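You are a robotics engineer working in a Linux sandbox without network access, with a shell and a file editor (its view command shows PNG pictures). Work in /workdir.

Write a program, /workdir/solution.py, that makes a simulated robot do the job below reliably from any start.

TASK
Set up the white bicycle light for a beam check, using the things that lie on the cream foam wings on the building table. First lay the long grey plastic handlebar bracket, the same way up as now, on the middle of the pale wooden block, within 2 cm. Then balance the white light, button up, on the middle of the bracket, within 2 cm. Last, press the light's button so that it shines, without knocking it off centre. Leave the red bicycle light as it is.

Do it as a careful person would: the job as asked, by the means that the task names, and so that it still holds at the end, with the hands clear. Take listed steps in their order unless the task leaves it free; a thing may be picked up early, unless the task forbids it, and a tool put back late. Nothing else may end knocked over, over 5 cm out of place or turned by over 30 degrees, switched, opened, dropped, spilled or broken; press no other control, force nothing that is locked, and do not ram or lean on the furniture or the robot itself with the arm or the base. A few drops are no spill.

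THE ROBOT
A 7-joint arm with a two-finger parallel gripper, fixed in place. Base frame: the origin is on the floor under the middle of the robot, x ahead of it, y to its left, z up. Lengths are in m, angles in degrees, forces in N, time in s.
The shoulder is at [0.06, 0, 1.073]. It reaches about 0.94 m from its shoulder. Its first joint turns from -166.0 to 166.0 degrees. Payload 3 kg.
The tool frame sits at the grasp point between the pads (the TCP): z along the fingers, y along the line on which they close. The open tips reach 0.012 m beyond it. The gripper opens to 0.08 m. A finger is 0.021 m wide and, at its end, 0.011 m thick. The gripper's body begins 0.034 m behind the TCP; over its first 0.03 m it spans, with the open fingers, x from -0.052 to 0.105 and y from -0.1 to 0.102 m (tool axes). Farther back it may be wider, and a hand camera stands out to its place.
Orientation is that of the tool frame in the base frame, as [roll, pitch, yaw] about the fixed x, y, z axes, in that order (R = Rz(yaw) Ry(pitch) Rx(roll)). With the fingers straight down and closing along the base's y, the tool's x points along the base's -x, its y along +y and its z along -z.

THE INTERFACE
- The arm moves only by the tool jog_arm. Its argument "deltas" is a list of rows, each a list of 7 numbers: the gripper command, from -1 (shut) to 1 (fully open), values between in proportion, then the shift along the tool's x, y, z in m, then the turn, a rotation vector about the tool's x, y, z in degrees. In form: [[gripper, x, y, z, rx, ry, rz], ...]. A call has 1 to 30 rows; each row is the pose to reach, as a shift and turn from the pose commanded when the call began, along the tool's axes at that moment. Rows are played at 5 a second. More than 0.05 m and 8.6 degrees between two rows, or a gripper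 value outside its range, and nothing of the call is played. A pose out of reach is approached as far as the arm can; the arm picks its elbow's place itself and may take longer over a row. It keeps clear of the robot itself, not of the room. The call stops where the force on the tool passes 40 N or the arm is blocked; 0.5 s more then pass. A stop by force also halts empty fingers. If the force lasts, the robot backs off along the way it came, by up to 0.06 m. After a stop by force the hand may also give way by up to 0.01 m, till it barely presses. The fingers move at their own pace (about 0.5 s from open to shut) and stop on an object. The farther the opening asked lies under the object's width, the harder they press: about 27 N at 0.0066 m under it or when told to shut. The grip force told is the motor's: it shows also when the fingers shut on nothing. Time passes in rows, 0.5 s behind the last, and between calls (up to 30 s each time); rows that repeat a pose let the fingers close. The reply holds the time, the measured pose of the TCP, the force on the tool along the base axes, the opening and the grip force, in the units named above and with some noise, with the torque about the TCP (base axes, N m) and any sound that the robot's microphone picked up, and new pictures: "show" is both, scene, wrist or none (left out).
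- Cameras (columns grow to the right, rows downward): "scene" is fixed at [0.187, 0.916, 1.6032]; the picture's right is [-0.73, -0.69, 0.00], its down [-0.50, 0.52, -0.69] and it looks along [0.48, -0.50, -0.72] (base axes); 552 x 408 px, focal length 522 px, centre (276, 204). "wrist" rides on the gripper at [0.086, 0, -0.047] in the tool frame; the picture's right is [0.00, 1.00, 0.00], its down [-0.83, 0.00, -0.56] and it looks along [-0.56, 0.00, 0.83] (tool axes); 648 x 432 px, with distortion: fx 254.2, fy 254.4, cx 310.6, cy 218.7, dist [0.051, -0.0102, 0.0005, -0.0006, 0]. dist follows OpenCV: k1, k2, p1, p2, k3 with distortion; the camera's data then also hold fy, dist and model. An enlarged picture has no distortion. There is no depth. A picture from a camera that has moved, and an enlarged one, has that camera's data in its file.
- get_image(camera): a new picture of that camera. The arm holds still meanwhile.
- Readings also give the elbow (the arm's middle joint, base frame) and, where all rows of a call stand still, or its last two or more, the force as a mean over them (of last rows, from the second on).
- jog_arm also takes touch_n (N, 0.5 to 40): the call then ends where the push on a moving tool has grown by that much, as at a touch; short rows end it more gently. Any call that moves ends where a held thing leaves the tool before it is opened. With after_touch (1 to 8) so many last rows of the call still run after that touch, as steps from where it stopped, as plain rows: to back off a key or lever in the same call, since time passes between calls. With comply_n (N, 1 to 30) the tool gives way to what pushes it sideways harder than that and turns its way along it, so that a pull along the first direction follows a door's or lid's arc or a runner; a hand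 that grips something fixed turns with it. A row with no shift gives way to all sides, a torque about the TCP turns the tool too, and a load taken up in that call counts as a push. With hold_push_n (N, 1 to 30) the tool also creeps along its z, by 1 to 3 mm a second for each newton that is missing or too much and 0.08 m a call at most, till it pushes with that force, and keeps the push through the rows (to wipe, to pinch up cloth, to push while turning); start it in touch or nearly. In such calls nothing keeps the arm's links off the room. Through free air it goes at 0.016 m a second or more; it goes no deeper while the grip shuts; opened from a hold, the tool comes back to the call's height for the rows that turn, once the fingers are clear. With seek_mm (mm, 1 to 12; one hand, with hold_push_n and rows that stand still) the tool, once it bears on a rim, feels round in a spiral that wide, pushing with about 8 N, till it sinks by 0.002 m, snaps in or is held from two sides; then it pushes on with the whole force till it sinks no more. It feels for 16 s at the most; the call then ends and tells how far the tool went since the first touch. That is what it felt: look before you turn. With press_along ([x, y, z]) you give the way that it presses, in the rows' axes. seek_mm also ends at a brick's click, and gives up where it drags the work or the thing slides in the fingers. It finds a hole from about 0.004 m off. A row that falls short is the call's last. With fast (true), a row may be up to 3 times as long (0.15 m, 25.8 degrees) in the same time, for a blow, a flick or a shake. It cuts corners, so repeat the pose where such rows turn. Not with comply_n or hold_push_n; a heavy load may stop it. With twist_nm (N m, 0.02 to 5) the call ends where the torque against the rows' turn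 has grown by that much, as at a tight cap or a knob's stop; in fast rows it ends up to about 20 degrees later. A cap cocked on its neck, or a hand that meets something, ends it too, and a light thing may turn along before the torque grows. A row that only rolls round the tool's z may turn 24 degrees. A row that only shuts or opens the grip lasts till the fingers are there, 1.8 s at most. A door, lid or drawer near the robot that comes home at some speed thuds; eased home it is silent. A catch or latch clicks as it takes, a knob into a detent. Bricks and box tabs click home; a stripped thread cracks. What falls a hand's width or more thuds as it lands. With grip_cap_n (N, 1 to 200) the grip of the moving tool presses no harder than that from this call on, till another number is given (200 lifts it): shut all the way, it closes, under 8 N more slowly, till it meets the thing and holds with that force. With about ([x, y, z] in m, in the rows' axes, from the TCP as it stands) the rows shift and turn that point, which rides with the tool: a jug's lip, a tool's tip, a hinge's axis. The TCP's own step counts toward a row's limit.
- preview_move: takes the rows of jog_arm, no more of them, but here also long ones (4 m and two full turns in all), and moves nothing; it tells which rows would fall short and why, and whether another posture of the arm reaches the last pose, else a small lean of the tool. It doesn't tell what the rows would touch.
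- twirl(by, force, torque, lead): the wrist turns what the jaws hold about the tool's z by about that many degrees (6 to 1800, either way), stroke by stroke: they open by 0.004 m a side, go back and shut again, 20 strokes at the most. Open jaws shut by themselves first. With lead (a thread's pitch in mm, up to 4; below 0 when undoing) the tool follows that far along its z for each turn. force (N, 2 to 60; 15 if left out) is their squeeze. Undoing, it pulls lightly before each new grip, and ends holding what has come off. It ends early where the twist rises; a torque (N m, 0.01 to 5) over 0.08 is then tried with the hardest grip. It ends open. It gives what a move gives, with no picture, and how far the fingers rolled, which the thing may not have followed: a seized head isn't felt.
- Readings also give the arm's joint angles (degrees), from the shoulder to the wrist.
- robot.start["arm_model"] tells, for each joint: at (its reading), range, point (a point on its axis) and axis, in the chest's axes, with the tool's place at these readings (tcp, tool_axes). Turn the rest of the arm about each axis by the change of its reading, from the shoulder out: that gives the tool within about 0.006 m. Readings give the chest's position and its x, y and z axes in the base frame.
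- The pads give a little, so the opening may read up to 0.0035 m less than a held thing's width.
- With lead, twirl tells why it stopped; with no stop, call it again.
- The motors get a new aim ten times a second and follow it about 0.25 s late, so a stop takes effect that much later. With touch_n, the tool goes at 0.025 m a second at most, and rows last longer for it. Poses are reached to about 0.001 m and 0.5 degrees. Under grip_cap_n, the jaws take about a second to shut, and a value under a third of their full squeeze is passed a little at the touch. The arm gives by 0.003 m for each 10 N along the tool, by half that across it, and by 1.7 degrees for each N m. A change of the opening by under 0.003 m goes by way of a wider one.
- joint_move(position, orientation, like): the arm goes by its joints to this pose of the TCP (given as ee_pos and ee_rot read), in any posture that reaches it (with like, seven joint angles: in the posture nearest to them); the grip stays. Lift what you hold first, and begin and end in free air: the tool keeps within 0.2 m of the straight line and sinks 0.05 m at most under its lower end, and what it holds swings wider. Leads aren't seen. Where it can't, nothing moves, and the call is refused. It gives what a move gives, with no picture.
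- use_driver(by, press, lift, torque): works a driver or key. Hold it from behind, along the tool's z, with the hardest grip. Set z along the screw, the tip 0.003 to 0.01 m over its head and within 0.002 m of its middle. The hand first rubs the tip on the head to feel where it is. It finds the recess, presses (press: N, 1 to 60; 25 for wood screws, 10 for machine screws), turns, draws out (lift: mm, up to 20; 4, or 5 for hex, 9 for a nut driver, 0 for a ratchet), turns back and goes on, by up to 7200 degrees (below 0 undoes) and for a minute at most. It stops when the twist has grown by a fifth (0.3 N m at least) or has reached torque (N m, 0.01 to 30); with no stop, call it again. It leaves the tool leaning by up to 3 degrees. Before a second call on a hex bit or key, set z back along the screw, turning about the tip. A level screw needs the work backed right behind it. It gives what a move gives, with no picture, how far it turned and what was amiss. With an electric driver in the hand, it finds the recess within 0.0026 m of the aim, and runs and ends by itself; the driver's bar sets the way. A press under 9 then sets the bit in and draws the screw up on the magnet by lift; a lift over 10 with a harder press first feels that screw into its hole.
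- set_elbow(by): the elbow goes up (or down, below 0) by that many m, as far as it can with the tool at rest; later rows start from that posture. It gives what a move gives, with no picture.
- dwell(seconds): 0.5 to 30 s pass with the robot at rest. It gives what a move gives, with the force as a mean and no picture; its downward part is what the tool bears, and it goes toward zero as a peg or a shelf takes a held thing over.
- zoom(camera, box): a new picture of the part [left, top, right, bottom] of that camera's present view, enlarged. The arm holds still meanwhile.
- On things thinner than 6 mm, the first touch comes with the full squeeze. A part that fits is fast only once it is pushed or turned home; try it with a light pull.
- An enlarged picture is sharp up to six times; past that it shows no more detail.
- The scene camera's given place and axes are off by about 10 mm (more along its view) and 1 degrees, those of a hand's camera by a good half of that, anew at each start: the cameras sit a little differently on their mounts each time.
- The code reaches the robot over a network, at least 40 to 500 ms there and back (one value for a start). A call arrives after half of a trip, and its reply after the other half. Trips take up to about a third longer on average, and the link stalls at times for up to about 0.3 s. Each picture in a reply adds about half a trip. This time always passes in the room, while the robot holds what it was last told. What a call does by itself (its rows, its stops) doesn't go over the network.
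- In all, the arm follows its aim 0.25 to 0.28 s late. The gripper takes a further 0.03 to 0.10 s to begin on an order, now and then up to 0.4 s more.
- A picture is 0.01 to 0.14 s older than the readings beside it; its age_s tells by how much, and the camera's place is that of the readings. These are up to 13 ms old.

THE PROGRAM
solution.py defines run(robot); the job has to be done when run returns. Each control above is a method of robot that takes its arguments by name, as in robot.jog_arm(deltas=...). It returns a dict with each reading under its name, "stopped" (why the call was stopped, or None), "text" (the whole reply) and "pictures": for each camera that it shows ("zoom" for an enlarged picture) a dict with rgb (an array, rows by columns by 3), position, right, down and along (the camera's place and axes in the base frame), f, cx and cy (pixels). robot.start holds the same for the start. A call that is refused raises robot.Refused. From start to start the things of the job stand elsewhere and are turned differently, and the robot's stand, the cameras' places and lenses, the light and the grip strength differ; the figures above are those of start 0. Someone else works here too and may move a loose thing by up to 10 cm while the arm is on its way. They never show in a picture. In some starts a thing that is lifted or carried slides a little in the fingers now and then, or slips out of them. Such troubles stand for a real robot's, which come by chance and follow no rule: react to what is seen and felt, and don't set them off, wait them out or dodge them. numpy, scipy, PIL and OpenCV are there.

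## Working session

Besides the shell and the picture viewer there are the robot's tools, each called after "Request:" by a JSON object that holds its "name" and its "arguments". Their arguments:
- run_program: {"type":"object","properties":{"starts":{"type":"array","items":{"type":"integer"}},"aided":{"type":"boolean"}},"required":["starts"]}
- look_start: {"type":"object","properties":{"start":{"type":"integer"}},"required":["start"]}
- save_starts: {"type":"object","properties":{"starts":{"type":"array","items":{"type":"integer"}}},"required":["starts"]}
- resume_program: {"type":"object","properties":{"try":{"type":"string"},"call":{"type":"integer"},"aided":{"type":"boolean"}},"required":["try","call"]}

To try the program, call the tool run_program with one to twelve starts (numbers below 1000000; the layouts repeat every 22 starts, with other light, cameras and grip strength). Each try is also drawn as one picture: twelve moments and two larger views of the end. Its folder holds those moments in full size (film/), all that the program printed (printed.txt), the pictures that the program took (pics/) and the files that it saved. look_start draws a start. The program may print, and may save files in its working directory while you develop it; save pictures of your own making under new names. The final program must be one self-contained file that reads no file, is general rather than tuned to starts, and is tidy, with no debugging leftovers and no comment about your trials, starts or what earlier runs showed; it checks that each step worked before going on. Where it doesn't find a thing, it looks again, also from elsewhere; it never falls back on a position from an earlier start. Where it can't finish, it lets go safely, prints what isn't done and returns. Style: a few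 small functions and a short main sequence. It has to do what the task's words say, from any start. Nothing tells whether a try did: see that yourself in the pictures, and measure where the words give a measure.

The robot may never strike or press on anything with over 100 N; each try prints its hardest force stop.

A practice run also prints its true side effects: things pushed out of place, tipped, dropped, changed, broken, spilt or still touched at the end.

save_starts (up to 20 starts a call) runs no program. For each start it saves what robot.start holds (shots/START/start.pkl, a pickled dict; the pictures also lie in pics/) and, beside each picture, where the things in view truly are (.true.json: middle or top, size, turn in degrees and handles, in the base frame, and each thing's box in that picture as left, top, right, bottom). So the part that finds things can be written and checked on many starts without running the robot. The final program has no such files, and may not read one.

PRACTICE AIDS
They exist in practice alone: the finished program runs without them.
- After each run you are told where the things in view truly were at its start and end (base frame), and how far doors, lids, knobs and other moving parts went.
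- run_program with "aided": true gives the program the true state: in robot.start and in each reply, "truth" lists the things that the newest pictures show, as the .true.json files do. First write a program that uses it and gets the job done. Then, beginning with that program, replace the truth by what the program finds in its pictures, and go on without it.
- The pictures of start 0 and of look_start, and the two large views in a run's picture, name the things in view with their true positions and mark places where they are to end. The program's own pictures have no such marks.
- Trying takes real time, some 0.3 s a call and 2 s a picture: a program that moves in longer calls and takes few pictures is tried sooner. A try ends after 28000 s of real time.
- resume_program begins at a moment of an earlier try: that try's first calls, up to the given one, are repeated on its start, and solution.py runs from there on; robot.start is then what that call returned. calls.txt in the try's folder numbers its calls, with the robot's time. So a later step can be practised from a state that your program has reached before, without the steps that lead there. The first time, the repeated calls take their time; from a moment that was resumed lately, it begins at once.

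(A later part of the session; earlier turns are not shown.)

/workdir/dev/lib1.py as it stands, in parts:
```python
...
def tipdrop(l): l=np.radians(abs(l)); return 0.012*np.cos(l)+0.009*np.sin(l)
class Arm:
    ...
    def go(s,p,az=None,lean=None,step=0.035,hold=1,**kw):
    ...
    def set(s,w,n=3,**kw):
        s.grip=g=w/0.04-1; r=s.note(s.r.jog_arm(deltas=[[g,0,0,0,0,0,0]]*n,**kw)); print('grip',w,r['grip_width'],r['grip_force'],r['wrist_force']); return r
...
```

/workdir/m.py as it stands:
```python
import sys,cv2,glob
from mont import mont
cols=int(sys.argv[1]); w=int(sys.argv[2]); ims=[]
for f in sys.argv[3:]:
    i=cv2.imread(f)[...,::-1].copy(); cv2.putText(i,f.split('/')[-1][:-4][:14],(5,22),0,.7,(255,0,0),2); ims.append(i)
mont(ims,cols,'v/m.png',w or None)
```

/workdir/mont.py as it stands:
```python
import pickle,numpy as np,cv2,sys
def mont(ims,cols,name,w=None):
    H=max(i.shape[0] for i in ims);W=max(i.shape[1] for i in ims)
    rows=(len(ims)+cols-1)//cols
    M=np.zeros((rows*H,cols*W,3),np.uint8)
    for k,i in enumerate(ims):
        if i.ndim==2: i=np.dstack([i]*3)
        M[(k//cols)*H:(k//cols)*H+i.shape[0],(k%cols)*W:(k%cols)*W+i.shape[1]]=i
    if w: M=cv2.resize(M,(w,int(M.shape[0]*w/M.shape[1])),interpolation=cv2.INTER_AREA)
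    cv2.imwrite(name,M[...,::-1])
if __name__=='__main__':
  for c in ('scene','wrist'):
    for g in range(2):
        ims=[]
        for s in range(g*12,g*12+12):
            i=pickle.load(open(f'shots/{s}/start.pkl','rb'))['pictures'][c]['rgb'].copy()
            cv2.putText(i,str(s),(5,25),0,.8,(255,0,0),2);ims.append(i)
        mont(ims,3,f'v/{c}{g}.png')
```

Request:
{"name": "run_program", "arguments": {"starts": [5], "aided": true}}

```text
start 5: the program ran to its end; ended at 62 s after 51 calls; force stops 0; side effects: none; picture: runs/005_start5/film.png
truly, at the start (base frame, m): handlebar bracket middle [0.491, 0.633, 0.903], turned -90.0 degrees; spruce block middle [0.64, 0.41, 0.9], turned 0.0 degrees; white bicycle light middle [0.523, 0.338, 0.902], turned 97.0 degrees; white light button middle [0.522, 0.342, 0.912], slid to -0.0 (shut 0.0, open 0.001); white battery pack middle [0.344, 0.49, 0.904], turned -88.0 degrees; red battery lead middle [0.259, 0.484, 0.893], turned to -0.6 degrees (shut -70.0, open 70.0); black battery lead middle [0.263, 0.479, 0.892], turned to -0.4 degrees (shut -70.0, open 70.0); balance lead middle [0.227, 0.485, 0.9], turned to -0.9 degrees (shut -80.0, open 80.0); foam wing middle [0.289, 0.432, 0.884], turned -90.0 degrees; blue battery pack middle [0.293, 0.329, 0.915], turned -96.0 degrees; blue battery pack middle [0.303, 0.607, 0.914], turned -94.0 degrees; black battery lead middle [0.208, 0.475, 0.89], turned to 0.0 degrees (shut -80.0, open 80.0); red battery lead middle [0.198, 0.493, 0.89], turned to 0.0 degrees (shut -80.0, open 80.0); black battery lead middle [0.172, 0.439, 0.903], turned to 0.0 degrees (shut -80.0, open 80.0); fibreboard building board middle [0.372, 0.555, 0.874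], turned -90.0 degrees; balance lead middle [0.15, 0.482, 0.914], turned to -0.0 degrees (shut -80.0, open 80.0)
truly, at the end (base frame, m): handlebar bracket middle [0.639, 0.411, 0.919], turned -150.0 degrees; spruce block middle [0.64, 0.41, 0.9], turned 0.0 degrees; white bicycle light middle [0.641, 0.415, 0.938], turned -150.0 degrees; white light button middle [0.638, 0.414, 0.948], slid to -0.0 (shut 0.0, open 0.001); rubber strap middle [0.592, 0.391, 0.936], turned to -4.4 degrees (shut -85.0, open 85.0); red light button middle [0.675, 0.651, 0.91], slid to -0.0 (shut 0.0, open 0.001); rubber strap middle [0.727, 0.631, 0.896], turned to 0.2 degrees (shut -85.0, open 85.0); red bicycle light middle [0.672, 0.651, 0.9], turned 0.0 degrees; foam wing middle [0.289, 0.432, 0.884], turned -90.0 degrees; white battery pack middle [0.344, 0.49, 0.904], turned -88.0 degrees; blue battery pack middle [0.293, 0.329, 0.915], turned -96.0 degrees; fibreboard building board middle [0.373, 0.555, 0.874], turned -90.0 degrees; blue battery pack middle [0.303, 0.607, 0.914], turned -94.0 degrees; foam wing middle [0.285, 0.688, 0.883], turned -90.0 degrees; balance lead middle [0.227, 0.485, 0.9], turned to -1.4 degrees (shut -80.0, open 80.0); red battery lead middle [0.214, 0.345, 0.9], turned to -0.6 degrees (shut -70.0, open 70.0)
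truly, parts that move: white light button slides from 0 (shut) to 1 (open) mm: -0 at the start, -0 to 0.7 on the way, -0 at the end; red battery lead turns from -70 (shut) to 70 (open) degrees: -0.6 at the start, -0.8 to -0.6 on the way, -0.8 at the end; black battery lead turns from -70 (shut) to 70 (open) degrees: -0.4 at the start, -0.5 to -0.4 on the way, -0.5 at the end; balance lead turns from -80 (shut) to 80 (open) degrees: -0.9 at the start, -1.2 to -0.9 on the way, -1.2 at the end; black battery lead turns from -80 (shut) to 80 (open) degrees: 0 at the start, 0 to 0 on the way, 0 at the end; red battery lead turns from -80 (shut) to 80 (open) degrees: 0 at the start, 0 to 0 on the way, 0 at the end; black battery lead turns from -80 (shut) to 80 (open) degrees: 0 at the start, 0 to 0 on the way, 0 at the end; balance lead turns from -80 (shut) to 80 (open) degrees: -0 at the start, -0 to -0 on the way, -0 at the end
1 stopped in row 11: the force on the tool changed by as much as was asked; the commanded pose now lies on the row's line, as far along as the tool got [  43   36  -10   85    7   58 -178] 
   TRUE white bicycle light [0.641, 0.413, 0.938] -150.0 3 [0.928, 0.948] None
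   TRUE handlebar bracket [0.64, 0.411, 0.919] -150.0 3 [0.907, 0.932] None
   TRUE rubber strap [0.727, 0.631, 0.896] None None None 0.2
grip 0.05 0.0499 0.1 [0.5, -0.8, -0.5]
go [0.632 0.407 0.994] 30 0 st 0.628 err [1.9 1.5 0.2] rot 0.3 F [-0.3, 0.8, -0.3] w 0.0499 None [  43   32   -9   84    5   64 -178] 
   TRUE white bicycle light [0.641, 0.414, 0.938] -150.0 3 [0.928, 0.948] None
   TRUE handlebar bracket [0.64, 0.411, 0.919] -150.0 3 [0.907, 0.932] None
   TRUE white light button [0.638, 0.413, 0.948] None None None -0.0
   TRUE rubber strap [0.727, 0.631, 0.896] None None None 0.2
grip 0 0.0003 29.0 [-0.2, -0.3, -0.7]
go [0.638 0.413 0.973] 30 0 st 0.632 err [ 0.7  0.1 -0.8] rot 0.3 F [-0.3, 0.1, 0.2] w 0.0003 None [  42   34   -9   84    6   62 -178] 
go [0.638 0.413 0.948] 30 0 st 0.628 err [-1.3 -1.5 11.9] rot 0.4 F [0.4, -0.5, 1.8] w 0.0003 stopped in row 10: the force on the tool changed by as much as was asked; the commanded pose now lies on the row's line, as far along as the tool got [  42   35   -8   86    5   60 -177] 
clock: 60.4
ee_pos: [0.6367, 0.4115, 0.9599]
ee_rot: [179.6, -0.1, 30.1]
wrist_force: [0.4, -0.5, 1.8]
wrist_torque: [0.0, -0.02, -0.01]
grip_width: 0.0003
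grip_force: 28.6
joint angles: [42.3, 34.7, -8.5, 85.6, 5.1, 60.1, -177.4]
elbow: [0.2535, 0.1586, 1.2871]
joints allow a turn about the tool's z of: [320.0, -40.0]
chest position: [-0.0001, 0.0, 1.0728]
chest axes: [[1.0, 0.0, 0.0], [0.0, 1.0, 0.0], [0.0, 0.0, 1.0]]
heard: click
stopped in row 10: the force on the tool changed by as much as was asked; the commanded pose now lies on the row's line, as far along as the tool got
   TRUE white bicycle light [0.642, 0.415, 0.937] -150.0 3 [0.927, 0.947] None
   TRUE handlebar bracket [0.64, 0.411, 0.919] -150.0 3 [0.907, 0.932] None
   TRUE white light button [0.638, 0.413, 0.946] None None None 0.0007
go [0.629 0.406 1.   ] 30 0 st 0.625 err [-1.2 -0.1  0.1] rot 0.2 F [-0.8, -0.1, 1.1] w 0.0003 None [  42   30   -8   86    4   64 -177] 
   TRUE white bicycle light [0.641, 0.415, 0.938] -150.0 3 [0.928, 0.948] None
   TRUE handlebar bracket [0.639, 0.411, 0.919] -150.0 3 [0.907, 0.932] None
   TRUE white light button [0.638, 0.414, 0.948] None None None -0.0
```

```bash
cd /workdir; head -42 runs/005_start5/printed.txt | cut -c1-175 | sed 's/stopped in row.*/TOUCH/'; ls runs/005_start5/pics/*.png | xargs -n1 basename | tr '\n' ' '; python3 m.py 4 1700 $(ls runs/005_start5/pics/*.png | grep -v 000_ | tail -14 | head -14)
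```

```text
go [0.433 0.404 1.103] 47 30 st 0.405 err [ 0.2 -0.1  0.3] rot 0.3 F [-0.8, 0.0, 0.0] w 0.0797 None [  66  -13  -19  139  -10   24 -173] 
go [0.418 0.526 0.983] 56 34 st 0.448 err [-0.7  2.4  1.2] rot 0.3 F [-1.1, 0.4, 0.1] w 0.0797 None [  68   13  -11  130   11    4 -188] 
grip 0.065 0.0649 0.1 [-0.1, 0.3, -0.7]
go [0.489 0.605 0.941] 76 0 st 0.658 err [ 2.4 -2.7 -1.8] rot 0.3 F [0.1, 0.5, 0.7] w 0.0649 None [  59   43   -7   75    6   62 -204] 
go [0.491 0.615 0.896] 76 0 st 0.664 err [-0.6 -3.   9.5] rot 0.4 F [-0.8, -1.4, 2.5] w 0.0648 TOUCH
go [0.49  0.612 0.908] 76 0 st 0.661 err [-0.3  1.7 -0.2] rot 0.5 F [-0.6, -0.8, 0.2] w 0.0649 None [  59   47   -6   73    5   60 -203] 
grip 0 0.0273 37.2 [0.7, -0.4, -0.1]
   TRUE handlebar bracket [0.495, 0.631, 0.904] -105.0 1 [0.892, 0.916] None
go [0.479 0.597 0.947] 76 0 st 0.647 err [-0.3  1.   1.9] rot 0.4 F [0.1, 0.5, -0.2] w 0.0273 None [  59   40   -6   78    4   62 -203] 
   TRUE handlebar bracket [0.483, 0.616, 0.946] -105.0 2 [0.933, 0.958] None
go [0.624 0.401 0.959] 30 0 st 0.611 err [-1.1 -2.8 -3.2] rot 0.3 F [-0.4, 0.1, 1.1] w 0.0273 None [  50   32  -18   92   11   58 -182] 
   TRUE handlebar bracket [0.639, 0.407, 0.953] -150.0 1 [0.941, 0.965] None
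   TRUE spruce block [0.64, 0.41, 0.9] 0.0 3 [0.888, 0.911] None
go [0.624 0.401 0.956] 30 0 st 0.611 err [0.2 1.3 0.7] rot 0.2 F [-0.5, 0.2, -0.3] w 0.0273 None [  50   33  -18   90   11   58 -181] 
go [0.625 0.402 0.907] 30 0 st 0.607 err [ 0.6  0.  17.2] rot 0.2 F [-0.4, 0.2, 0.9] w 0.0273 TOUCH
   TRUE handlebar bracket [0.641, 0.411, 0.92] -150.0 2 [0.908, 0.933] None
grip 0.06 0.0601 0.1 [0.3, 0.7, 0.7]
go [0.609 0.391 0.974] 30 0 st 0.596 err [ 1.7 -0.4 -0.3] rot 0.2 F [-0.7, 0.3, 0.4] w 0.0601 None [  50   28  -17   95    9   58 -180] 
   TRUE handlebar bracket [0.641, 0.412, 0.919] -150.0 3 [0.907, 0.932] None
   TRUE spruce block [0.64, 0.41, 0.9] 0.0 3 [0.888, 0.911] None
go [0.545 0.344 0.994] 30 0 st 0.523 err [-0.7  0.8 -0.6] rot 0.5 F [0.1, -0.1, 0.2] w 0.0601 None [  52   13  -17  114    5   53 -179] 
go [0.523 0.338 0.992] -83 0 st 0.501 err [ 0.1 -0.7  0.6] rot 0.2 F [0.1, 0.4, 0.2] w 0.0601 None [ 62  10 -27 119   6  52 -65] 
grip 0.055 0.0555 0.0 [0.0, 0.5, 0.3]
go [0.523 0.338 0.942] -83 0 st 0.491 err [-1.6 -2.1 -0.3] rot 0.1 F [-0.4, 0.0, -1.1] w 0.0555 None [ 63  15 -28 122  10  46 -68] 
go [0.523 0.338 0.892] -83 0 st 0.486 err [ 1.   0.6 14.5] rot 0.1 F [-0.3, -0.1, 1.6] w 0.0555 TOUCH
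go [0.524 0.339 0.91 ] -83 0 st 0.488 err [-1.2  0.1 -0.7] rot 0.1 F [1.0, -0.5, -0.1] w 0.0555 None [ 62  19 -26 122  12  42 -69] 
grip 0 0.0291 37.2 [0.1, 0.2, -0.2]
   TRUE white bicycle light [0.523, 0.339, 0.902] 97.0 3 [0.893, 0.912] None
go [0.523 0.339 0.989] -83 0 st 0.501 err [ 0.2 -0.7 -0.4] rot 0.1 F [-1.0, -1.0, -0.1] w 0.0291 None [ 62  11 -27 119   6  51 -65] 
   TRUE white bicycle light [0.523, 0.338, 0.982] 97.0 3 [0.972, 0.991] None
   TRUE rubber strap [0.522, 0.383, 0.953] None None None 40.4
go [0.641 0.412 0.989] 30 0 st 0.636 err [ 1.1 -0.5  1.3] rot 0.1 F [0.2, 0.2, 0.0] w 0.0291 None [  44   34  -11   82    7   65 -178] 
   TRUE white bicycle light [0.642, 0.412, 0.984] -150.0 3 [0.974, 0.994] None
   TRUE handlebar bracket [0.641, 0.412, 0.919] -150.0 3 [0.907, 0.932] None
   TRUE rubber strap [0.727, 0.631, 0.896] None None None 0.2
go [0.641 0.412 0.99 ] 30 0 st 0.636 err [0.  1.2 0.7] rot 0.1 F [0.7, -0.8, -0.2] w 0.0291 None [  44   34  -11   82    7   65 -178] 
go [0.641 0.413 0.921] 30 0 st 0.627 err [-0.5  0.5 23.3] rot 0.6 F [-0.2, 0.1, 0.0] w 0.0291 TOUCH
   TRUE white bicycle light [0.641, 0.413, 0.938] -150.0 3 [0.928, 0.948] None
   TRUE handlebar bracket [0.64, 0.411, 0.919] -150.0 3 [0.907, 0.932] None
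   TRUE rubber strap [0.727, 0.631, 0.896] None None None 0.2
grip 0.05 0.0499 0.1 [0.5, -0.8, -0.5]
go [0.632 0.407 0.994] 30 0 st 0.628 err [1.9 1.5 0.2] rot 0.3 F [-0.3, 0.8, -0.3] w 0.0499 None [  43   32   -9   84    5   64 -178] 
000_scene.png 000_wrist.png 004_wrist.png 006_wrist.png 014_wrist.png 016_wrist.png 018_wrist.png 022_zoom.png 025_wrist.png 029_wrist.png 036_wrist.png 038_zoom.png 039_wrist.png 042_wrist.png 043_zoom.png 046_zoom.png 050_wrist.png 051_zoom.png 054_wrist.png 057_zoom.png 059_wrist.png 060_zoom.png 
```

View /workdir/v/m.png

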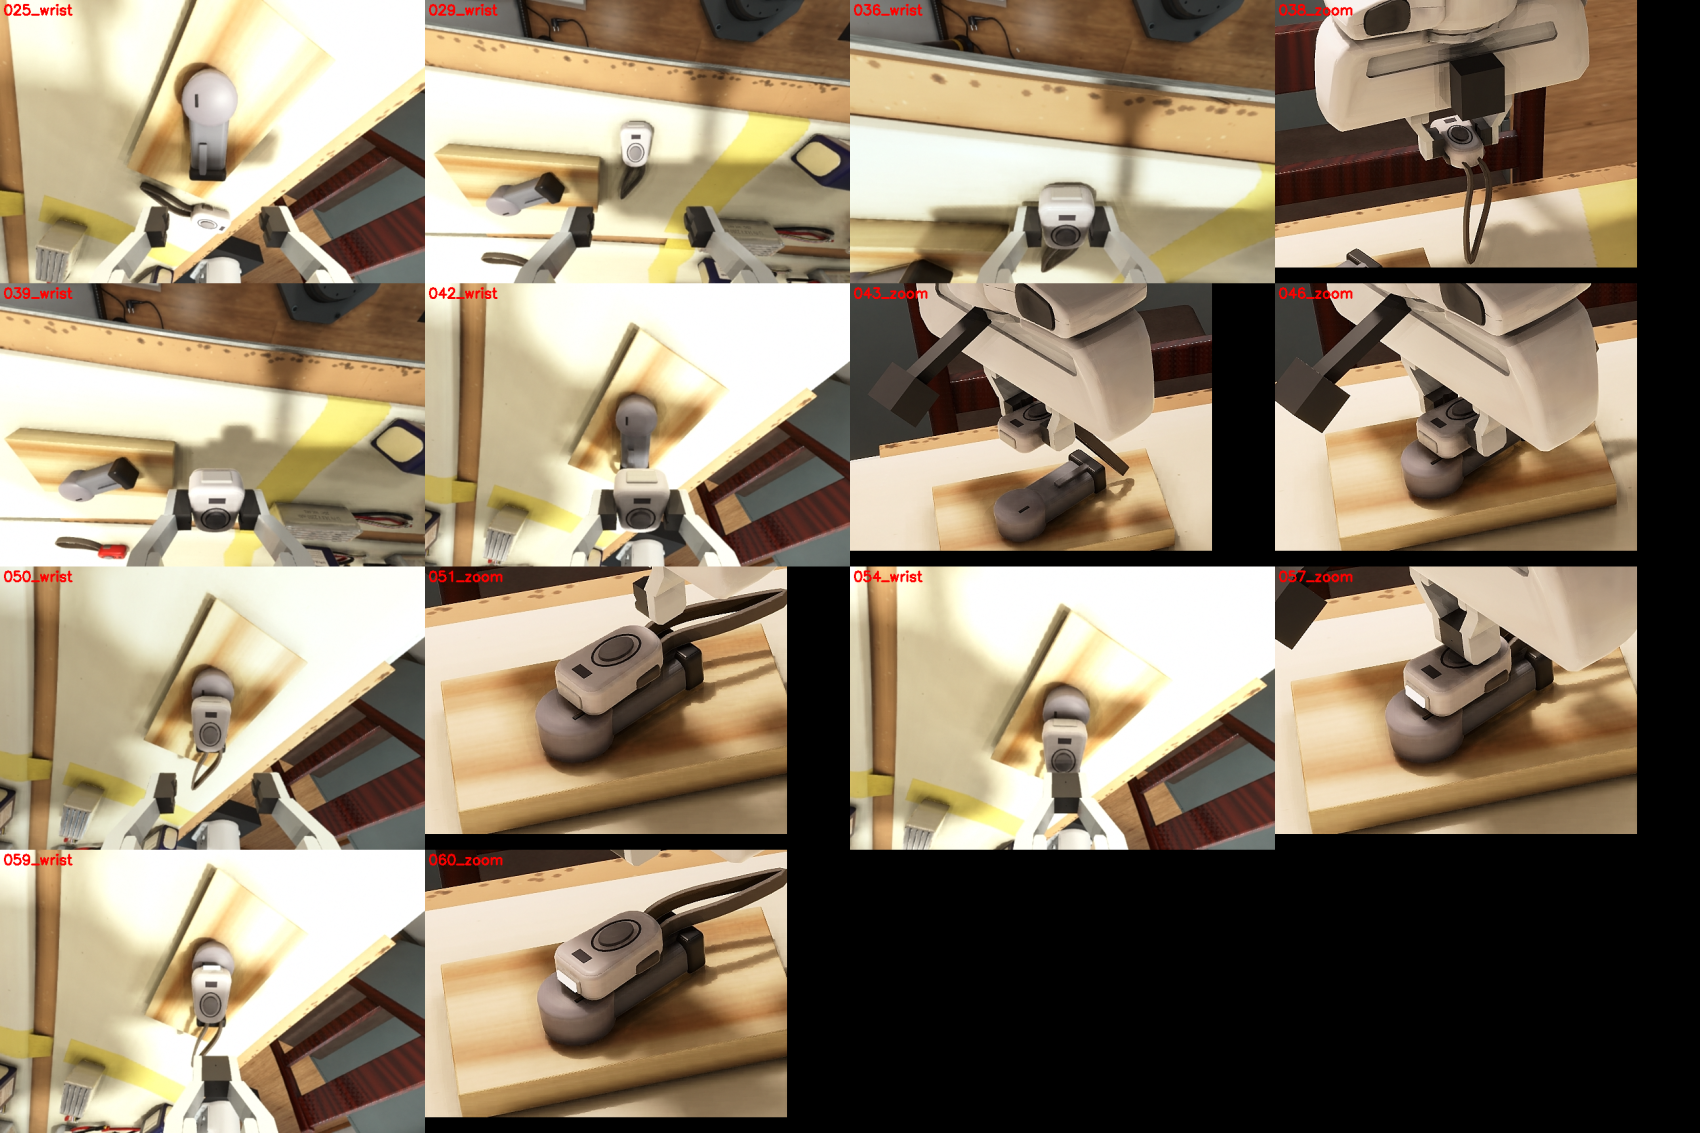

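```bash
cd /workdir; cat > dev/logp.py <<'E'
_log=open('log.txt','w')
def print(*a):
    _log.write(' '.join(str(x) for x in a)+'\n'); _log.flush()
E
cat dev/logp.py dev/lib1.py dev/e3.py > solution.py
```

```text
(no output)
```

Request:
{"name": "run_program", "arguments": {"starts": [12,17,8], "aided": true}}

```text
start 12: the program ran to its end; ended at 75 s after 51 calls; force stops 0; side effects: none; picture: runs/006_start12/film.png
truly, at the start (base frame, m): handlebar bracket middle [0.602, 0.751, 0.897], turned -90.0 degrees; spruce block middle [0.789, 0.417, 0.899], turned 179.0 degrees; white bicycle light middle [0.338, 0.427, 0.897], turned -37.0 degrees; white light button middle [0.34, 0.426, 0.907], slid to -0.0 (shut 0.0, open 0.001); blue battery pack middle [0.343, 0.329, 0.915], turned -96.0 degrees; rubber strap middle [0.379, 0.391, 0.894], turned to 0.2 degrees (shut -85.0, open 85.0); balance lead middle [0.252, 0.324, 0.911], turned to -0.1 degrees (shut -80.0, open 80.0); foam wing middle [0.339, 0.432, 0.884], turned -90.0 degrees; red battery lead middle [0.264, 0.345, 0.9], turned to -0.5 degrees (shut -70.0, open 70.0); black battery lead middle [0.267, 0.331, 0.898], turned to -0.3 degrees (shut -70.0, open 70.0); white battery pack middle [0.394, 0.489, 0.904], turned -88.0 degrees; red battery lead middle [0.199, 0.364, 0.925], turned to -0.0 degrees (shut -80.0, open 80.0); black battery lead middle [0.229, 0.366, 0.902], turned to 0.0 degrees (shut -80.0, open 80.0); black battery lead middle [0.313, 0.479, 0.892], turned to -0.4 degrees (shut -70.0, open 70.0); red battery lead middle [0.309, 0.484, 0.893], turned to -0.6 degrees (shut -70.0, open 70.0); balance lead middle [0.277, 0.485, 0.9], turned to -0.9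 degrees (shut -80.0, open 80.0)
truly, at the end (base frame, m): handlebar bracket middle [0.601, 0.738, 0.898], turned -106.0 degrees; spruce block middle [0.789, 0.417, 0.899], turned 179.0 degrees; white bicycle light middle [0.338, 0.427, 0.897], turned -37.0 degrees; white light button middle [0.34, 0.426, 0.907], slid to -0.0 (shut 0.0, open 0.001); rubber strap middle [0.379, 0.391, 0.894], turned to 0.2 degrees (shut -85.0, open 85.0); black battery lead middle [0.304, 0.472, 0.892], turned to -0.5 degrees (shut -70.0, open 70.0); red battery lead middle [0.3, 0.477, 0.893], turned to -0.9 degrees (shut -70.0, open 70.0); white battery pack middle [0.386, 0.482, 0.905], turned -89.0 degrees; balance lead middle [0.269, 0.478, 0.9], turned to -1.7 degrees (shut -80.0, open 80.0); blue battery pack middle [0.339, 0.325, 0.915], turned -98.0 degrees; foam wing middle [0.339, 0.432, 0.884], turned -90.0 degrees; black battery lead middle [0.25, 0.469, 0.89], turned to -0.0 degrees (shut -80.0, open 80.0); black battery lead middle [0.222, 0.439, 0.903], turned to 0.0 degrees (shut -80.0, open 80.0); black battery lead middle [0.264, 0.329, 0.898], turned to -0.4 degrees (shut -70.0, open 70.0); black battery lead middle [0.227, 0.365, 0.902], turned to 0.0 degrees (shut -80.0, open 80.0); red battery lead middle [0.24, 0.487, 0.89], turned to -0.5 degrees (shut -80.0, open 80.0)
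truly, parts that move: white light button slides from 0 (shut) to 1 (open) mm: -0 at the start, -0 to -0 on the way, -0 at the end; rubber strap turns from -85 (shut) to 85 (open) degrees: 0.2 at the start, 0.2 to 0.2 on the way, 0.2 at the end; balance lead turns from -80 (shut) to 80 (open) degrees: -0.1 at the start, -0.1 to -0.1 on the way, -0.1 at the end; red battery lead turns from -70 (shut) to 70 (open) degrees: -0.5 at the start, -0.6 to -0.5 on the way, -0.6 at the end; black battery lead turns from -70 (shut) to 70 (open) degrees: -0.3 at the start, -0.3 to -0.3 on the way, -0.3 at the end; red battery lead turns from -80 (shut) to 80 (open) degrees: -0 at the start, -0 to -0 on the way, -0 at the end; black battery lead turns from -80 (shut) to 80 (open) degrees: 0 at the start, 0 to 0 on the way, 0 at the end; black battery lead turns from -70 (shut) to 70 (open) degrees: -0.4 at the start, -0.4 to -0.4 on the way, -0.4 at the end

start 17: the program ran to its end; ended at 59 s after 52 calls; force stops 0; side effects: front light tipped; front light was dropped, not set down; picture: runs/006_start17/film.png
truly, at the start (base frame, m): handlebar bracket middle [0.434, 0.739, 0.9], turned -90.0 degrees; spruce block middle [0.782, 0.514, 0.897], turned -179.0 degrees; white bicycle light middle [0.467, 0.377, 0.903], turned 47.0 degrees; white light button middle [0.469, 0.38, 0.912], slid to -0.0 (shut 0.0, open 0.001); blue battery pack middle [0.293, 0.379, 0.915], turned -96.0 degrees; rubber strap middle [0.507, 0.414, 0.896], turned to 0.2 degrees (shut -85.0, open 85.0); foam wing middle [0.289, 0.482, 0.884], turned -90.0 degrees; balance lead middle [0.202, 0.374, 0.911], turned to -0.1 degrees (shut -80.0, open 80.0); white battery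 pack middle [0.344, 0.54, 0.904], turned -88.0 degrees; red battery lead middle [0.214, 0.395, 0.9], turned to -0.5 degrees (shut -70.0, open 70.0); black battery lead middle [0.179, 0.416, 0.902], turned to 0.0 degrees (shut -80.0, open 80.0); red battery lead middle [0.149, 0.414, 0.925], turned to -0.0 degrees (shut -80.0, open 80.0); red battery lead middle [0.169, 0.438, 0.894], turned to 0.0 degrees (shut -80.0, open 80.0); balance lead middle [0.227, 0.535, 0.9], turned to -0.9 degrees (shut -80.0, open 80.0); black battery lead middle [0.133, 0.407, 0.913], turned to -0.0 degrees (shut -80.0, open 80.0); black battery lead middle [0.172, 0.489, 0.903], turned to 0.0 degrees (shut -80.0, open 80.0)
truly, at the end (base frame, m): handlebar bracket middle [0.844, 0.562, 0.915], turned -132.0 degrees; spruce block middle [0.787, 0.517, 0.897], turned -179.0 degrees; white bicycle light middle [0.739, 0.596, 0.895], turned -24.0 degrees; rubber strap middle [0.79, 0.578, 0.894], turned to -12.8 degrees (shut -85.0, open 85.0); rubber strap middle [0.727, 0.681, 0.896], turned to 0.2 degrees (shut -85.0, open 85.0); red light button middle [0.675, 0.701, 0.91], slid to -0.0 (shut 0.0, open 0.001); red bicycle light middle [0.672, 0.7, 0.9], turned 0.0 degrees; white battery pack middle [0.344, 0.54, 0.904], turned -88.0 degrees; foam wing middle [0.289, 0.482, 0.884], turned -90.0 degrees; fibreboard building board middle [0.373, 0.605, 0.874], turned -90.0 degrees; foam wing middle [0.285, 0.738, 0.883], turned -90.0 degrees; blue battery pack middle [0.303, 0.657, 0.914], turned -94.0 degrees
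truly, parts that move: white light button slides from 0 (shut) to 1 (open) mm: -0 at the start, -0 to -0 on the way, -0 at the end; rubber strap turns from -85 (shut) to 85 (open) degrees: 0.2 at the start, 0.1 to 48.5 on the way, 36.8 at the end; balance lead turns from -80 (shut) to 80 (open) degrees: -0.1 at the start, -0.2 to -0.1 on the way, -0.2 at the end; red battery lead turns from -70 (shut) to 70 (open) degrees: -0.5 at the start, -0.6 to -0.5 on the way, -0.6 at the end; black battery lead turns from -80 (shut) to 80 (open) degrees: 0 at the start, 0 to 0 on the way, 0 at the end; red battery lead turns from -80 (shut) to 80 (open) degrees: -0 at the start, -0 to -0 on the way, -0 at the end; red battery lead turns from -80 (shut) to 80 (open) degrees: 0 at the start, 0 to 0 on the way, 0 at the end; balance lead turns from -80 (shut) to 80 (open) degrees: -0.9 at the start, -1.2 to -0.9 on the way, -1.2 at the end

start 8: the program ran to its end; ended at 69 s after 53 calls; force stops 0; side effects: none; picture: runs/006_start8/film.png
truly, at the start (base frame, m): handlebar bracket middle [0.97, 0.132, 0.898], turned -135.0 degrees; spruce block middle [0.808, -0.181, 0.9], turned -42.0 degrees; white bicycle light middle [0.71, -0.086, 0.9], turned 21.0 degrees; white light button middle [0.713, -0.085, 0.909], slid to -0.0 (shut 0.0, open 0.001); red battery lead middle [0.434, 0.152, 0.925], turned to -0.0 degrees (shut -80.0, open 80.0); red battery lead middle [0.384, 0.166, 0.922], turned to -0.3 degrees (shut -70.0, open 70.0); black battery lead middle [0.381, 0.157, 0.915], turned to -0.2 degrees (shut -70.0, open 70.0); balance lead middle [0.442, 0.087, 0.911], turned to -0.1 degrees (shut -80.0, open 80.0); black battery lead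 middle [0.417, 0.158, 0.913], turned to -0.0 degrees (shut -80.0, open 80.0); balance lead middle [0.389, 0.151, 0.905], turned to -0.1 degrees (shut -80.0, open 80.0); black battery lead middle [0.456, 0.132, 0.902], turned to 0.0 degrees (shut -80.0, open 80.0); black battery lead middle [0.458, 0.081, 0.898], turned to -0.3 degrees (shut -70.0, open 70.0); red battery lead middle [0.466, 0.093, 0.9], turned to -0.5 degrees (shut -70.0, open 70.0); red battery lead middle [0.465, 0.155, 0.894], turned to 0.0 degrees (shut -80.0, open 80.0); blue battery pack middle [0.511, 0.026, 0.915], turned -141.0 degrees; silver battery pack marked 5 middle [0.324, 0.222, 0.91], turned -137.0 degrees
truly, at the end (base frame, m): handlebar bracket middle [0.917, 0.203, 0.898], turned -132.0 degrees; spruce block middle [0.808, -0.181, 0.9], turned -42.0 degrees; white bicycle light middle [0.918, 0.206, 0.916], turned -132.0 degrees; white light button middle [0.916, 0.204, 0.926], slid to -0.0 (shut 0.0, open 0.001); rubber strap middle [0.878, 0.169, 0.916], turned to -3.5 degrees (shut -85.0, open 85.0); blue battery pack middle [0.844, 0.319, 0.906], turned -131.0 degrees; terminal block middle [0.999, 0.295, 1.069], turned -67.0 degrees; foam wing middle [0.759, 0.285, 0.883], turned -135.0 degrees; blue battery pack middle [0.714, 0.215, 0.914], turned -139.0 degrees; pushrod middle [1.093, 0.261, 1.065], turned -111.0 degrees; balance lead middle [0.771, 0.364, 0.897], turned to -0.3 degrees (shut -80.0, open 80.0); black battery lead middle [0.776, 0.365, 0.89], turned to -0.7 degrees (shut -70.0, open 70.0); red battery lead middle [0.779, 0.372, 0.893], turned to -0.8 degrees (shut -70.0, open 70.0); propeller spinner middle [1.121, 0.235, 1.084], turned -135.0 degrees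; thread spool middle [1.124, 0.18, 1.078], turned -88.0 degrees; fibreboard building board middle [0.727, 0.129, 0.874], turned -135.0 degrees
truly, parts that move: white light button slides from 0 (shut) to 1 (open) mm: -0 at the start, -0 to 0.8 on the way, -0 at the end; red battery lead turns from -80 (shut) to 80 (open) degrees: -0 at the start, -0 to -0 on the way, -0 at the end; red battery lead turns from -70 (shut) to 70 (open) degrees: -0.3 at the start, -0.3 to -0.3 on the way, -0.3 at the end; black battery lead turns from -70 (shut) to 70 (open) degrees: -0.2 at the start, -0.2 to -0.2 on the way, -0.2 at the end; balance lead turns from -80 (shut) to 80 (open) degrees: -0.1 at the start, -0.1 to -0.1 on the way, -0.1 at the end; black battery lead turns from -80 (shut) to 80 (open) degrees: -0 at the start, -0 to -0 on the way, -0 at the end; balance lead turns from -80 (shut) to 80 (open) degrees: -0.1 at the start, -0.1 to -0.1 on the way, -0.1 at the end; black battery lead turns from -80 (shut) to 80 (open) degrees: 0 at the start, 0 to 0 on the way, 0 at the end
```

```bash
cd /workdir; f(){ sed 's/stopped in row \([0-9]*\): the force on the tool changed.*got/TOUCH\1/; s/handlebar //; s/white bicycle //; s/  */ /g' $1 | cut -c1-190; }; for s in 12 17 8; do echo == $s; f runs/006_start$s/log.txt | head -$([ $s = 17 ] && echo 22 || echo 14); done; echo; f runs/006_start12/log.txt | sed -n 24,31p
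```

```text
== 12
go [0.47 0.366 1.103] 42 30 st 0.405 err [-0.5 -0.4 0.2] rot 0.5 F [-0.2, 0.6, 0.1] w 0.0799 None [ 64 -14 -22 139 -12 24 -171] 
go [0.526 0.646 0.977] 54 34 st 0.608 err [-0.4 -0.3 -0.5] rot 0.3 F [0.3, 0.2, 0.4] w 0.0799 None [ 63 38 -10 91 14 18 -189] 
grip 0.065 0.0649 0.0 [0.3, -0.1, -0.3]
go [0.599 0.723 0.938] 74 45 st 0.701 err [1.2 0.4 1.4] rot 0.2 F [0.3, 0.3, -0.3] w 0.0649 None [ 38 68 29 51 -6 23 -210] 
go [0.602 0.733 0.893] 74 45 st 0.715 err [ 0. -1.7 10.7] rot 0.4 F [0.5, 0.1, 0.9] w 0.0649 TOUCH10 [ 38 77 34 43 -15 24 -208] 
go [0.602 0.731 0.906] 74 45 st 0.712 err [ 0. -0.7 -0.6] rot 0.4 F [0.8, 0.2, 0.0] w 0.0649 None [ 38 76 34 43 -15 25 -208] 
grip 0 0.0305 29.7 [-0.9, 0.5, -0.4]
 TRUE bracket [0.607, 0.754, 0.898] -103.0 3 [0.884, 0.911] None
go [0.59 0.714 0.945] 74 45 st 0.688 err [-0.3 -0.3 -1.2] rot 0.3 F [0.0, 0.1, -0.1] w 0.0 stopped in row 3: the held thing left the tool; the commanded pose is now the measured one [ 30 67 
 TRUE bracket [0.601, 0.738, 0.898] -106.0 3 [0.885, 0.911] None
go [0.773 0.409 0.954] 25 45 st 0.615 err [ 0.3 -3.3 0.7] rot 0.2 F [1.1, 0.4, -0.5] w 0.0 None [ 31 44 -4 89 -20 2 -156] 
 TRUE bracket [0.601, 0.738, 0.898] -106.0 3 [0.885, 0.911] None
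 TRUE spruce block [0.789, 0.417, 0.899] 179.0 3 [0.888, 0.911] None
go [0.961 0.085 0.954] 25 45 st 0.702 err [-1.7 4.2 -1.1] rot 0.3 F [-0.8, 0.1, -0.7] w 0.0 None [ -13 68 34 52 -18 24 -201] 
== 17
go [0.432 0.405 1.103] 47 30 st 0.405 err [0.7 0.2 0.2] rot 0.6 F [0.2, 0.5, 0.8] w 0.08 None [ 62 -13 -15 139 -8 23 -174] 
go [0.375 0.623 0.98 ] 63 34 st 0.510 err [-2.3 0.5 -1.4] rot 0.4 F [0.7, -0.7, 0.3] w 0.08 None [ 69 22 -5 117 8 8 -186] 
grip 0.065 0.0648 0.0 [-0.7, -0.5, -0.5]
go [0.433 0.711 0.94 ] 83 21 st 0.652 err [ 1.2 -0.3 -0.7] rot 0.3 F [0.2, 0.6, -0.4] w 0.0648 None [ 53 46 11 77 1 39 -204] 
go [0.434 0.721 0.895] 83 21 st 0.660 err [ 1.1 -3. 10.3] rot 0.3 F [0.3, 0.2, 0.0] w 0.0648 TOUCH10 [ 52 50 13 74 -3 37 -202] 
go [0.435 0.718 0.908] 83 21 st 0.658 err [-0.8 0.3 0.2] rot 0.4 F [0.6, 0.0, 0.1] w 0.0648 None [ 52 50 14 74 -3 37 -203] 
grip 0 0.0298 26.7 [0.2, -0.1, -0.2]
 TRUE bracket [0.435, 0.739, 0.901] -94.0 3 [0.888, 0.914] None
go [0.425 0.7 0.948] 83 21 st 0.639 err [ 0.8 -1.1 0.1] rot 0.4 F [0.5, -0.5, -0.2] w 0.0298 None [ 50 42 15 82 -3 37 -202] 
 TRUE bracket [0.427, 0.72, 0.941] -94.0 3 [0.928, 0.954] None
go [0.766 0.505 0.958] 30 21 st 0.714 err [-1.6 1.5 -0.1] rot 0.3 F [0.2, -0.3, -0.3] w 0.0298 None [ 37 63 -1 42 -1 54 -174] 
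 TRUE bracket [0.781, 0.517, 0.948] -148.0 7 [0.932, 0.964] None
 TRUE spruce block [0.782, 0.514, 0.897] -179.0 3 [0.886, 0.908] None
go [0.766 0.503 0.958] 30 21 st 0.712 err [ 0. 0. -0.1] rot 0.1 F [0.0, -0.1, -1.3] w 0.0298 None [ 36 63 -1 42 -1 54 -174] 
go [0.766 0.503 0.908] 30 21 st 0.711 err [ 1.2 0.6 16.8] rot 0.2 F [-0.5, 0.3, 0.3] w 0.0299 TOUCH10 [ 36 65 -1 43 -2 50 -174] 
 TRUE bracket [0.785, 0.515, 0.918] -149.0 1 [0.906, 0.93] None
grip 0.06 0.06 0.1 [-0.1, 0.0, -1.0]
go [0.751 0.492 0.975] 30 21 st 0.694 err [-0.3 -1. 0.8] rot 0.3 F [0.9, 0.3, -0.3] w 0.06 None [ 36 54 0 57 -2 49 -174] 
 TRUE bracket [0.784, 0.514, 0.917] -149.0 3 [0.904, 0.93] None
 TRUE spruce block [0.782, 0.514, 0.897] -179.0 3 [0.886, 0.908] None
go [0.685 0.444 0.995] 30 21 st 0.617 err [ 0.5 -0.7 -2.8] rot 0.4 F [-0.1, -0.1, -0.4] w 0.06 None [ 36 33 0 89 -4 36 -172] 
go [0.467 0.377 0.993] 47 29 st 0.382 err [0.1 2.3 3.9] rot 0.3 F [0.1, -0.8, -1.6] w 0.06 None [ 33 0 11 143 11 9 -193] 
== 8
go [ 0.61 -0.015 1.103] -2 30 st 0.405 err [ 0.3 0.6 -0.5] rot 0.3 F [0.5, 0.0, -0.5] w 0.0801 None [ 36 -16 -38 138 -21 25 -165] 
go [0.841 0.113 0.978] 8 34 st 0.601 err [-0.7 -0.1 -0.5] rot 0.4 F [-0.2, 0.2, -0.5] w 0.0801 None [ 23 37 -16 93 23 19 -195] 
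grip 0.065 0.0651 0.0 [-0.6, 1.0, -0.4]
go [0.948 0.115 0.939] 28 40 st 0.702 err [-0.2 0.3 -0.1] rot 0.3 F [1.1, -0.3, -0.4] w 0.0651 None [ -5 65 21 52 -1 28 -210] 
go [0.957 0.119 0.894] 28 40 st 0.714 err [-1.5 -1.2 10.9] rot 0.2 F [-0.5, 0.1, 0.4] w 0.0651 TOUCH10 [ -5 73 26 43 -9 30 -207] 
go [0.956 0.118 0.907] 28 40 st 0.712 err [ 0.1 -0.7 0.2] rot 0.1 F [0.5, -0.3, -0.1] w 0.0651 None [ -5 73 26 44 -9 30 -207] 
grip 0 0.0 21.0 [0.2, 0.4, 0.4]
 TRUE bracket [0.919, 0.204, 0.898] -132.0 3 [0.884, 0.911] None
go [0.936 0.115 0.947] 28 40 st 0.690 err [-1.1 -0.7 -1.4] rot 0.2 F [0.2, 1.2, 1.0] w 0.0 None [ -13 63 32 60 -17 26 -202] 
 TRUE bracket [0.919, 0.204, 0.898] -132.0 3 [0.884, 0.911] None
go [ 0.791 -0.175 0.956] -19 40 st 0.552 err [ 0.2 0.1 -0.2] rot 0.4 F [0.0, -0.4, 0.3] w 0.0 None [ -12 32 -4 106 -16 2 -159] 
 TRUE bracket [0.919, 0.204, 0.898] -132.0 3 [0.884, 0.911] None
 TRUE spruce block [0.808, -0.181, 0.9] -42.0 3 [0.889, 0.912] None
go [ 0.68 -0.56 0.956] -19 40 st 0.643 err [-1.5 1.8 1.2] rot 0.3 F [-0.7, 0.1, -0.9] w 0.0 None [ -74 55 40 80 -26 20 -197] 

go [0.338 0.427 0.937] -37 45 st 0.455 err [-1.1 -0.9 0. ] rot 0.4 F [-0.1, 0.1, 0.7] w 0.0547 None [ 76 13 -6 126 -47 66 -44] 
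go [0.338 0.427 0.887] -37 45 st 0.455 err [-0.9 -0.7 41.9] rot 0.3 F [-0.7, 0.1, 0.3] w 0.0547 TOUCH4 [ 75 14 -5 126 -46 65 -44] 
go [0.337 0.426 0.932] -37 45 st 0.454 err [-0.3 -0.7 -0.1] rot 0.3 F [-0.9, 1.0, -0.2] w 0.0547 None [ 75 14 -5 126 -46 66 -43] 
grip 0 0.0 22.0 [-0.5, -0.4, 0.7]
 TRUE light [0.338, 0.427, 0.897] -37.0 3 [0.888, 0.907] None
go [0.337 0.426 1.012] -37 45 st 0.463 err [-0.6 1.3 1.2] rot 0.2 F [-0.4, 0.3, -0.3] w 0.0 None [ 75 6 -4 124 -44 74 -50] 
 TRUE light [0.338, 0.427, 0.897] -37.0 3 [0.888, 0.907] None
 TRUE rubber strap [0.379, 0.391, 0.894] None None None 0.2
```

```bash
cd /workdir; cat > f.sh <<'E'
sed 's/stopped in row \([0-9]*\): the force on the tool changed.*got/TOUCH\1/; s/; the commanded pose is now the measured one//; s/handlebar //; s/white bicycle //; s/  */ /g' $1 | cut -c1-190
E
chmod +x f.sh; ./f.sh runs/006_start17/log.txt | sed -n 23,46p; python3 m.py 4 1600 $(ls runs/006_start17/pics/*.png | grep -v 000_ | tail -13 | head -8) $(ls runs/006_start12/pics/*.png | grep -v 000_ | head -4)
```

```text
grip 0.055 0.055 0.1 [-0.8, -0.6, -0.4]
go [0.467 0.377 0.943] 47 29 st 0.378 err [-1.8 0.2 0.1] rot 0.2 F [-0.1, -0.2, -0.1] w 0.055 None [ 34 7 10 144 10 0 -193] 
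go [0.467 0.377 0.893] 47 29 st 0.380 err [ 0.1 0.3 15.8] rot 0.3 F [-0.2, 0.1, 0.4] w 0.0548 TOUCH9 [ 27 12 15 144 0 -5 -186] 
go [0.467 0.377 0.912] 47 29 st 0.379 err [ 0.6 -0.3 0.9] rot 0.2 F [0.3, -1.1, -0.2] w 0.0551 None [ 29 12 13 144 0 -5 -186] 
grip 0 0.029 27.2 [-0.9, -0.2, -0.5]
 TRUE light [0.468, 0.377, 0.903] 48.0 3 [0.893, 0.913] None
go [0.468 0.377 0.993] 47 29 st 0.383 err [-0.9 0.7 0.1] rot 0.4 F [-0.1, 0.4, -0.2] w 0.029 None [ 20 0 24 143 9 8 -192] 
 TRUE light [0.467, 0.378, 0.983] 48.0 3 [0.973, 0.993] None
 TRUE rubber strap [0.502, 0.409, 0.956] None None None 36.8
go [0.784 0.514 0.987] 31 29 st 0.713 err [ 2.5 0.6 -1.1] rot 0.3 F [0.6, -0.1, 0.4] w 0.029 None [ 32 65 8 38 -12 48 -171] 
 TRUE light [0.787, 0.515, 0.977] 32.0 3 [0.967, 0.987] None
 TRUE bracket [0.839, 0.557, 0.915] -131.0 3 [0.902, 0.928] None
 TRUE rubber strap [0.727, 0.681, 0.896] None None None 0.2
go [0.838 0.557 0.986] 31 29 st 0.782 err [-49. -39.3 0.4] rot 0.3 F [0.0, -0.9, -0.4] w 0.029 None [ 34 69 7 30 -10 52 -172] 
go [0.79 0.517 0.916] 31 29 st 0.717 err [ 0. 0. 68.5] rot 0.3 F [0.3, 0.1, -0.2] w 0.029 TOUCH2 [ 34 70 7 30 -10 52 -172] 
 TRUE light [0.79, 0.518, 0.976] 32.0 2 [0.966, 0.985] None
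 TRUE bracket [0.843, 0.562, 0.915] -131.0 3 [0.902, 0.928] None
 TRUE rubber strap [0.727, 0.681, 0.896] None None None 0.2
grip 0.05 0.0503 0.0 [0.1, -1.1, -0.1]
go [0.78 0.511 1.035] 31 29 st 0.713 err [ 0.7 -1.1 -0.8] rot 0.3 F [0.9, 0.0, 0.6] w 0.0503 None [ 32 59 7 43 -11 50 -172] 
 TRUE light [0.739, 0.596, 0.895] -24.0 177 [0.885, 0.905] None
 TRUE bracket [0.844, 0.562, 0.915] -132.0 3 [0.902, 0.928] None
 TRUE white light button [0.742, 0.594, 0.885] None None None -0.0
 TRUE rubber strap [0.727, 0.681, 0.896] None None None 0.2
```

View /workdir/v/m.png

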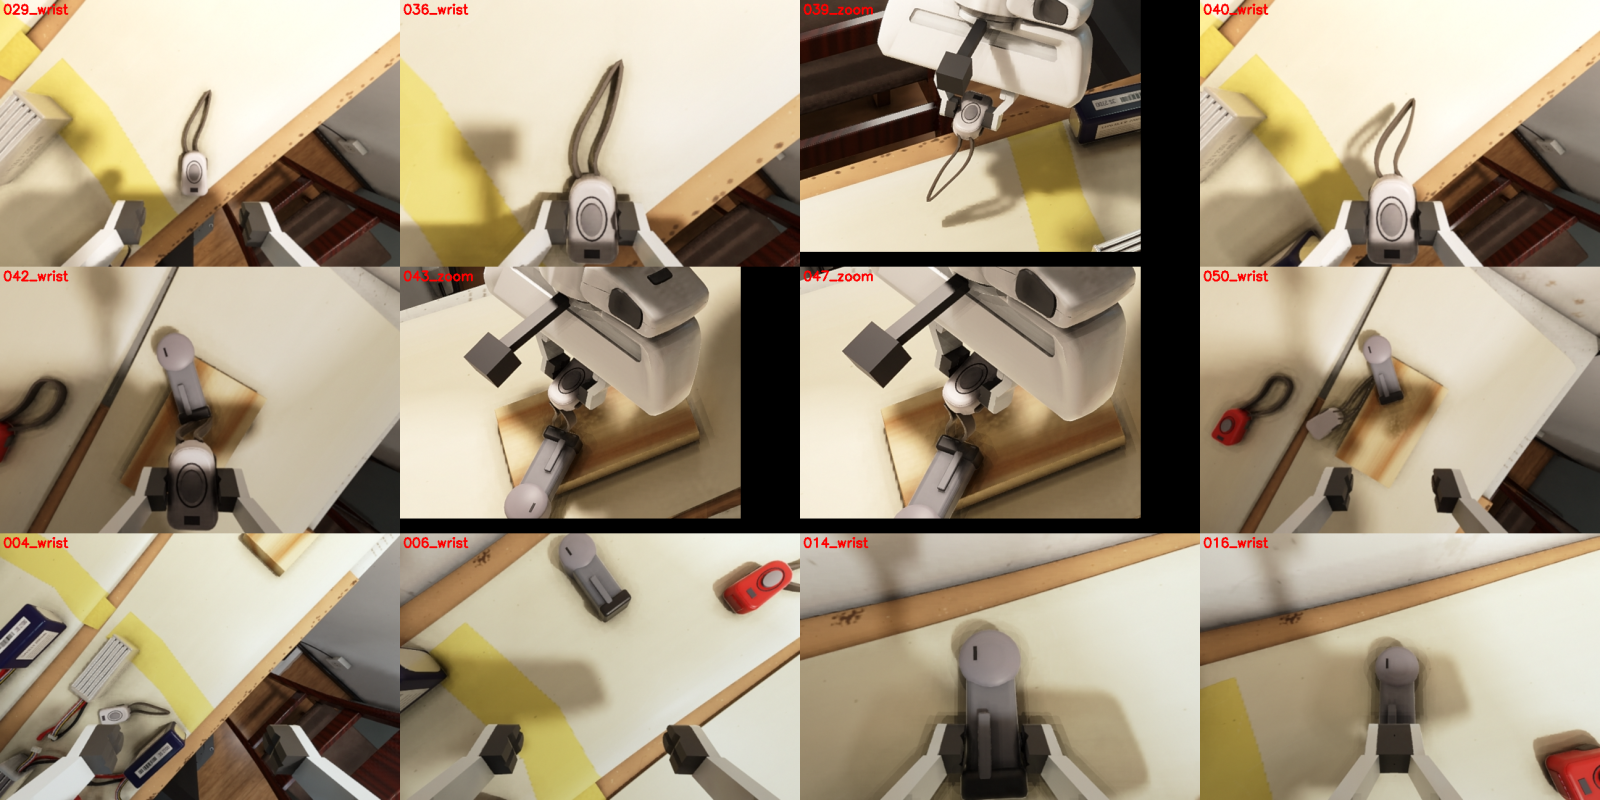

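```bash
cd /workdir; cat > dev/e4.py <<'E'
def run(robot):
    a=Arm(robot); a.set(0.048,1)
    top=np.array([0.293,0.329,0.936])
    # body end over the battery, fingers over bare wing
    for lean in (0,10,20,30,40,-10,-20):
        p=np.array([0.405,0.329+0.04*np.sin(np.radians(lean)),0.96])
        a.go(p,90-360 if False else -90,lean); p[1]=0.329-0.04*np.sin(np.radians(lean)); a.go(p)
        a.go(p-UP*0.06,step=0.004,touch_n=3); print('BODY',lean,a.p.round(4),'body above tcp %.4f'%(top[2]-a.p[2]),a.last['wrist_torque']); a.go(p)
    for lean in (10,20,30,40):
        p=np.array([0.385,0.329,0.97]); a.go(p,0,lean)
        a.go(p-UP*0.07,step=0.004,touch_n=3); print('BOX',lean,a.p.round(4),'above tcp %.4f'%(top[2]-a.p[2]),a.last['wrist_torque']); a.go(p)
    for lean in (0,10,20,30,40):
        p=np.array([0.64,0.41,0.95]); a.go(p,20,lean)
        a.go(p-UP*0.05,step=0.004,touch_n=3); print('TIP',lean,a.p.round(4),'drop %.4f model %.4f'%(a.p[2]-0.9091,tipdrop(lean))); a.go(p)
E
cat dev/logp.py dev/lib1.py dev/e4.py > solution.py
```

```text
(no output)
```

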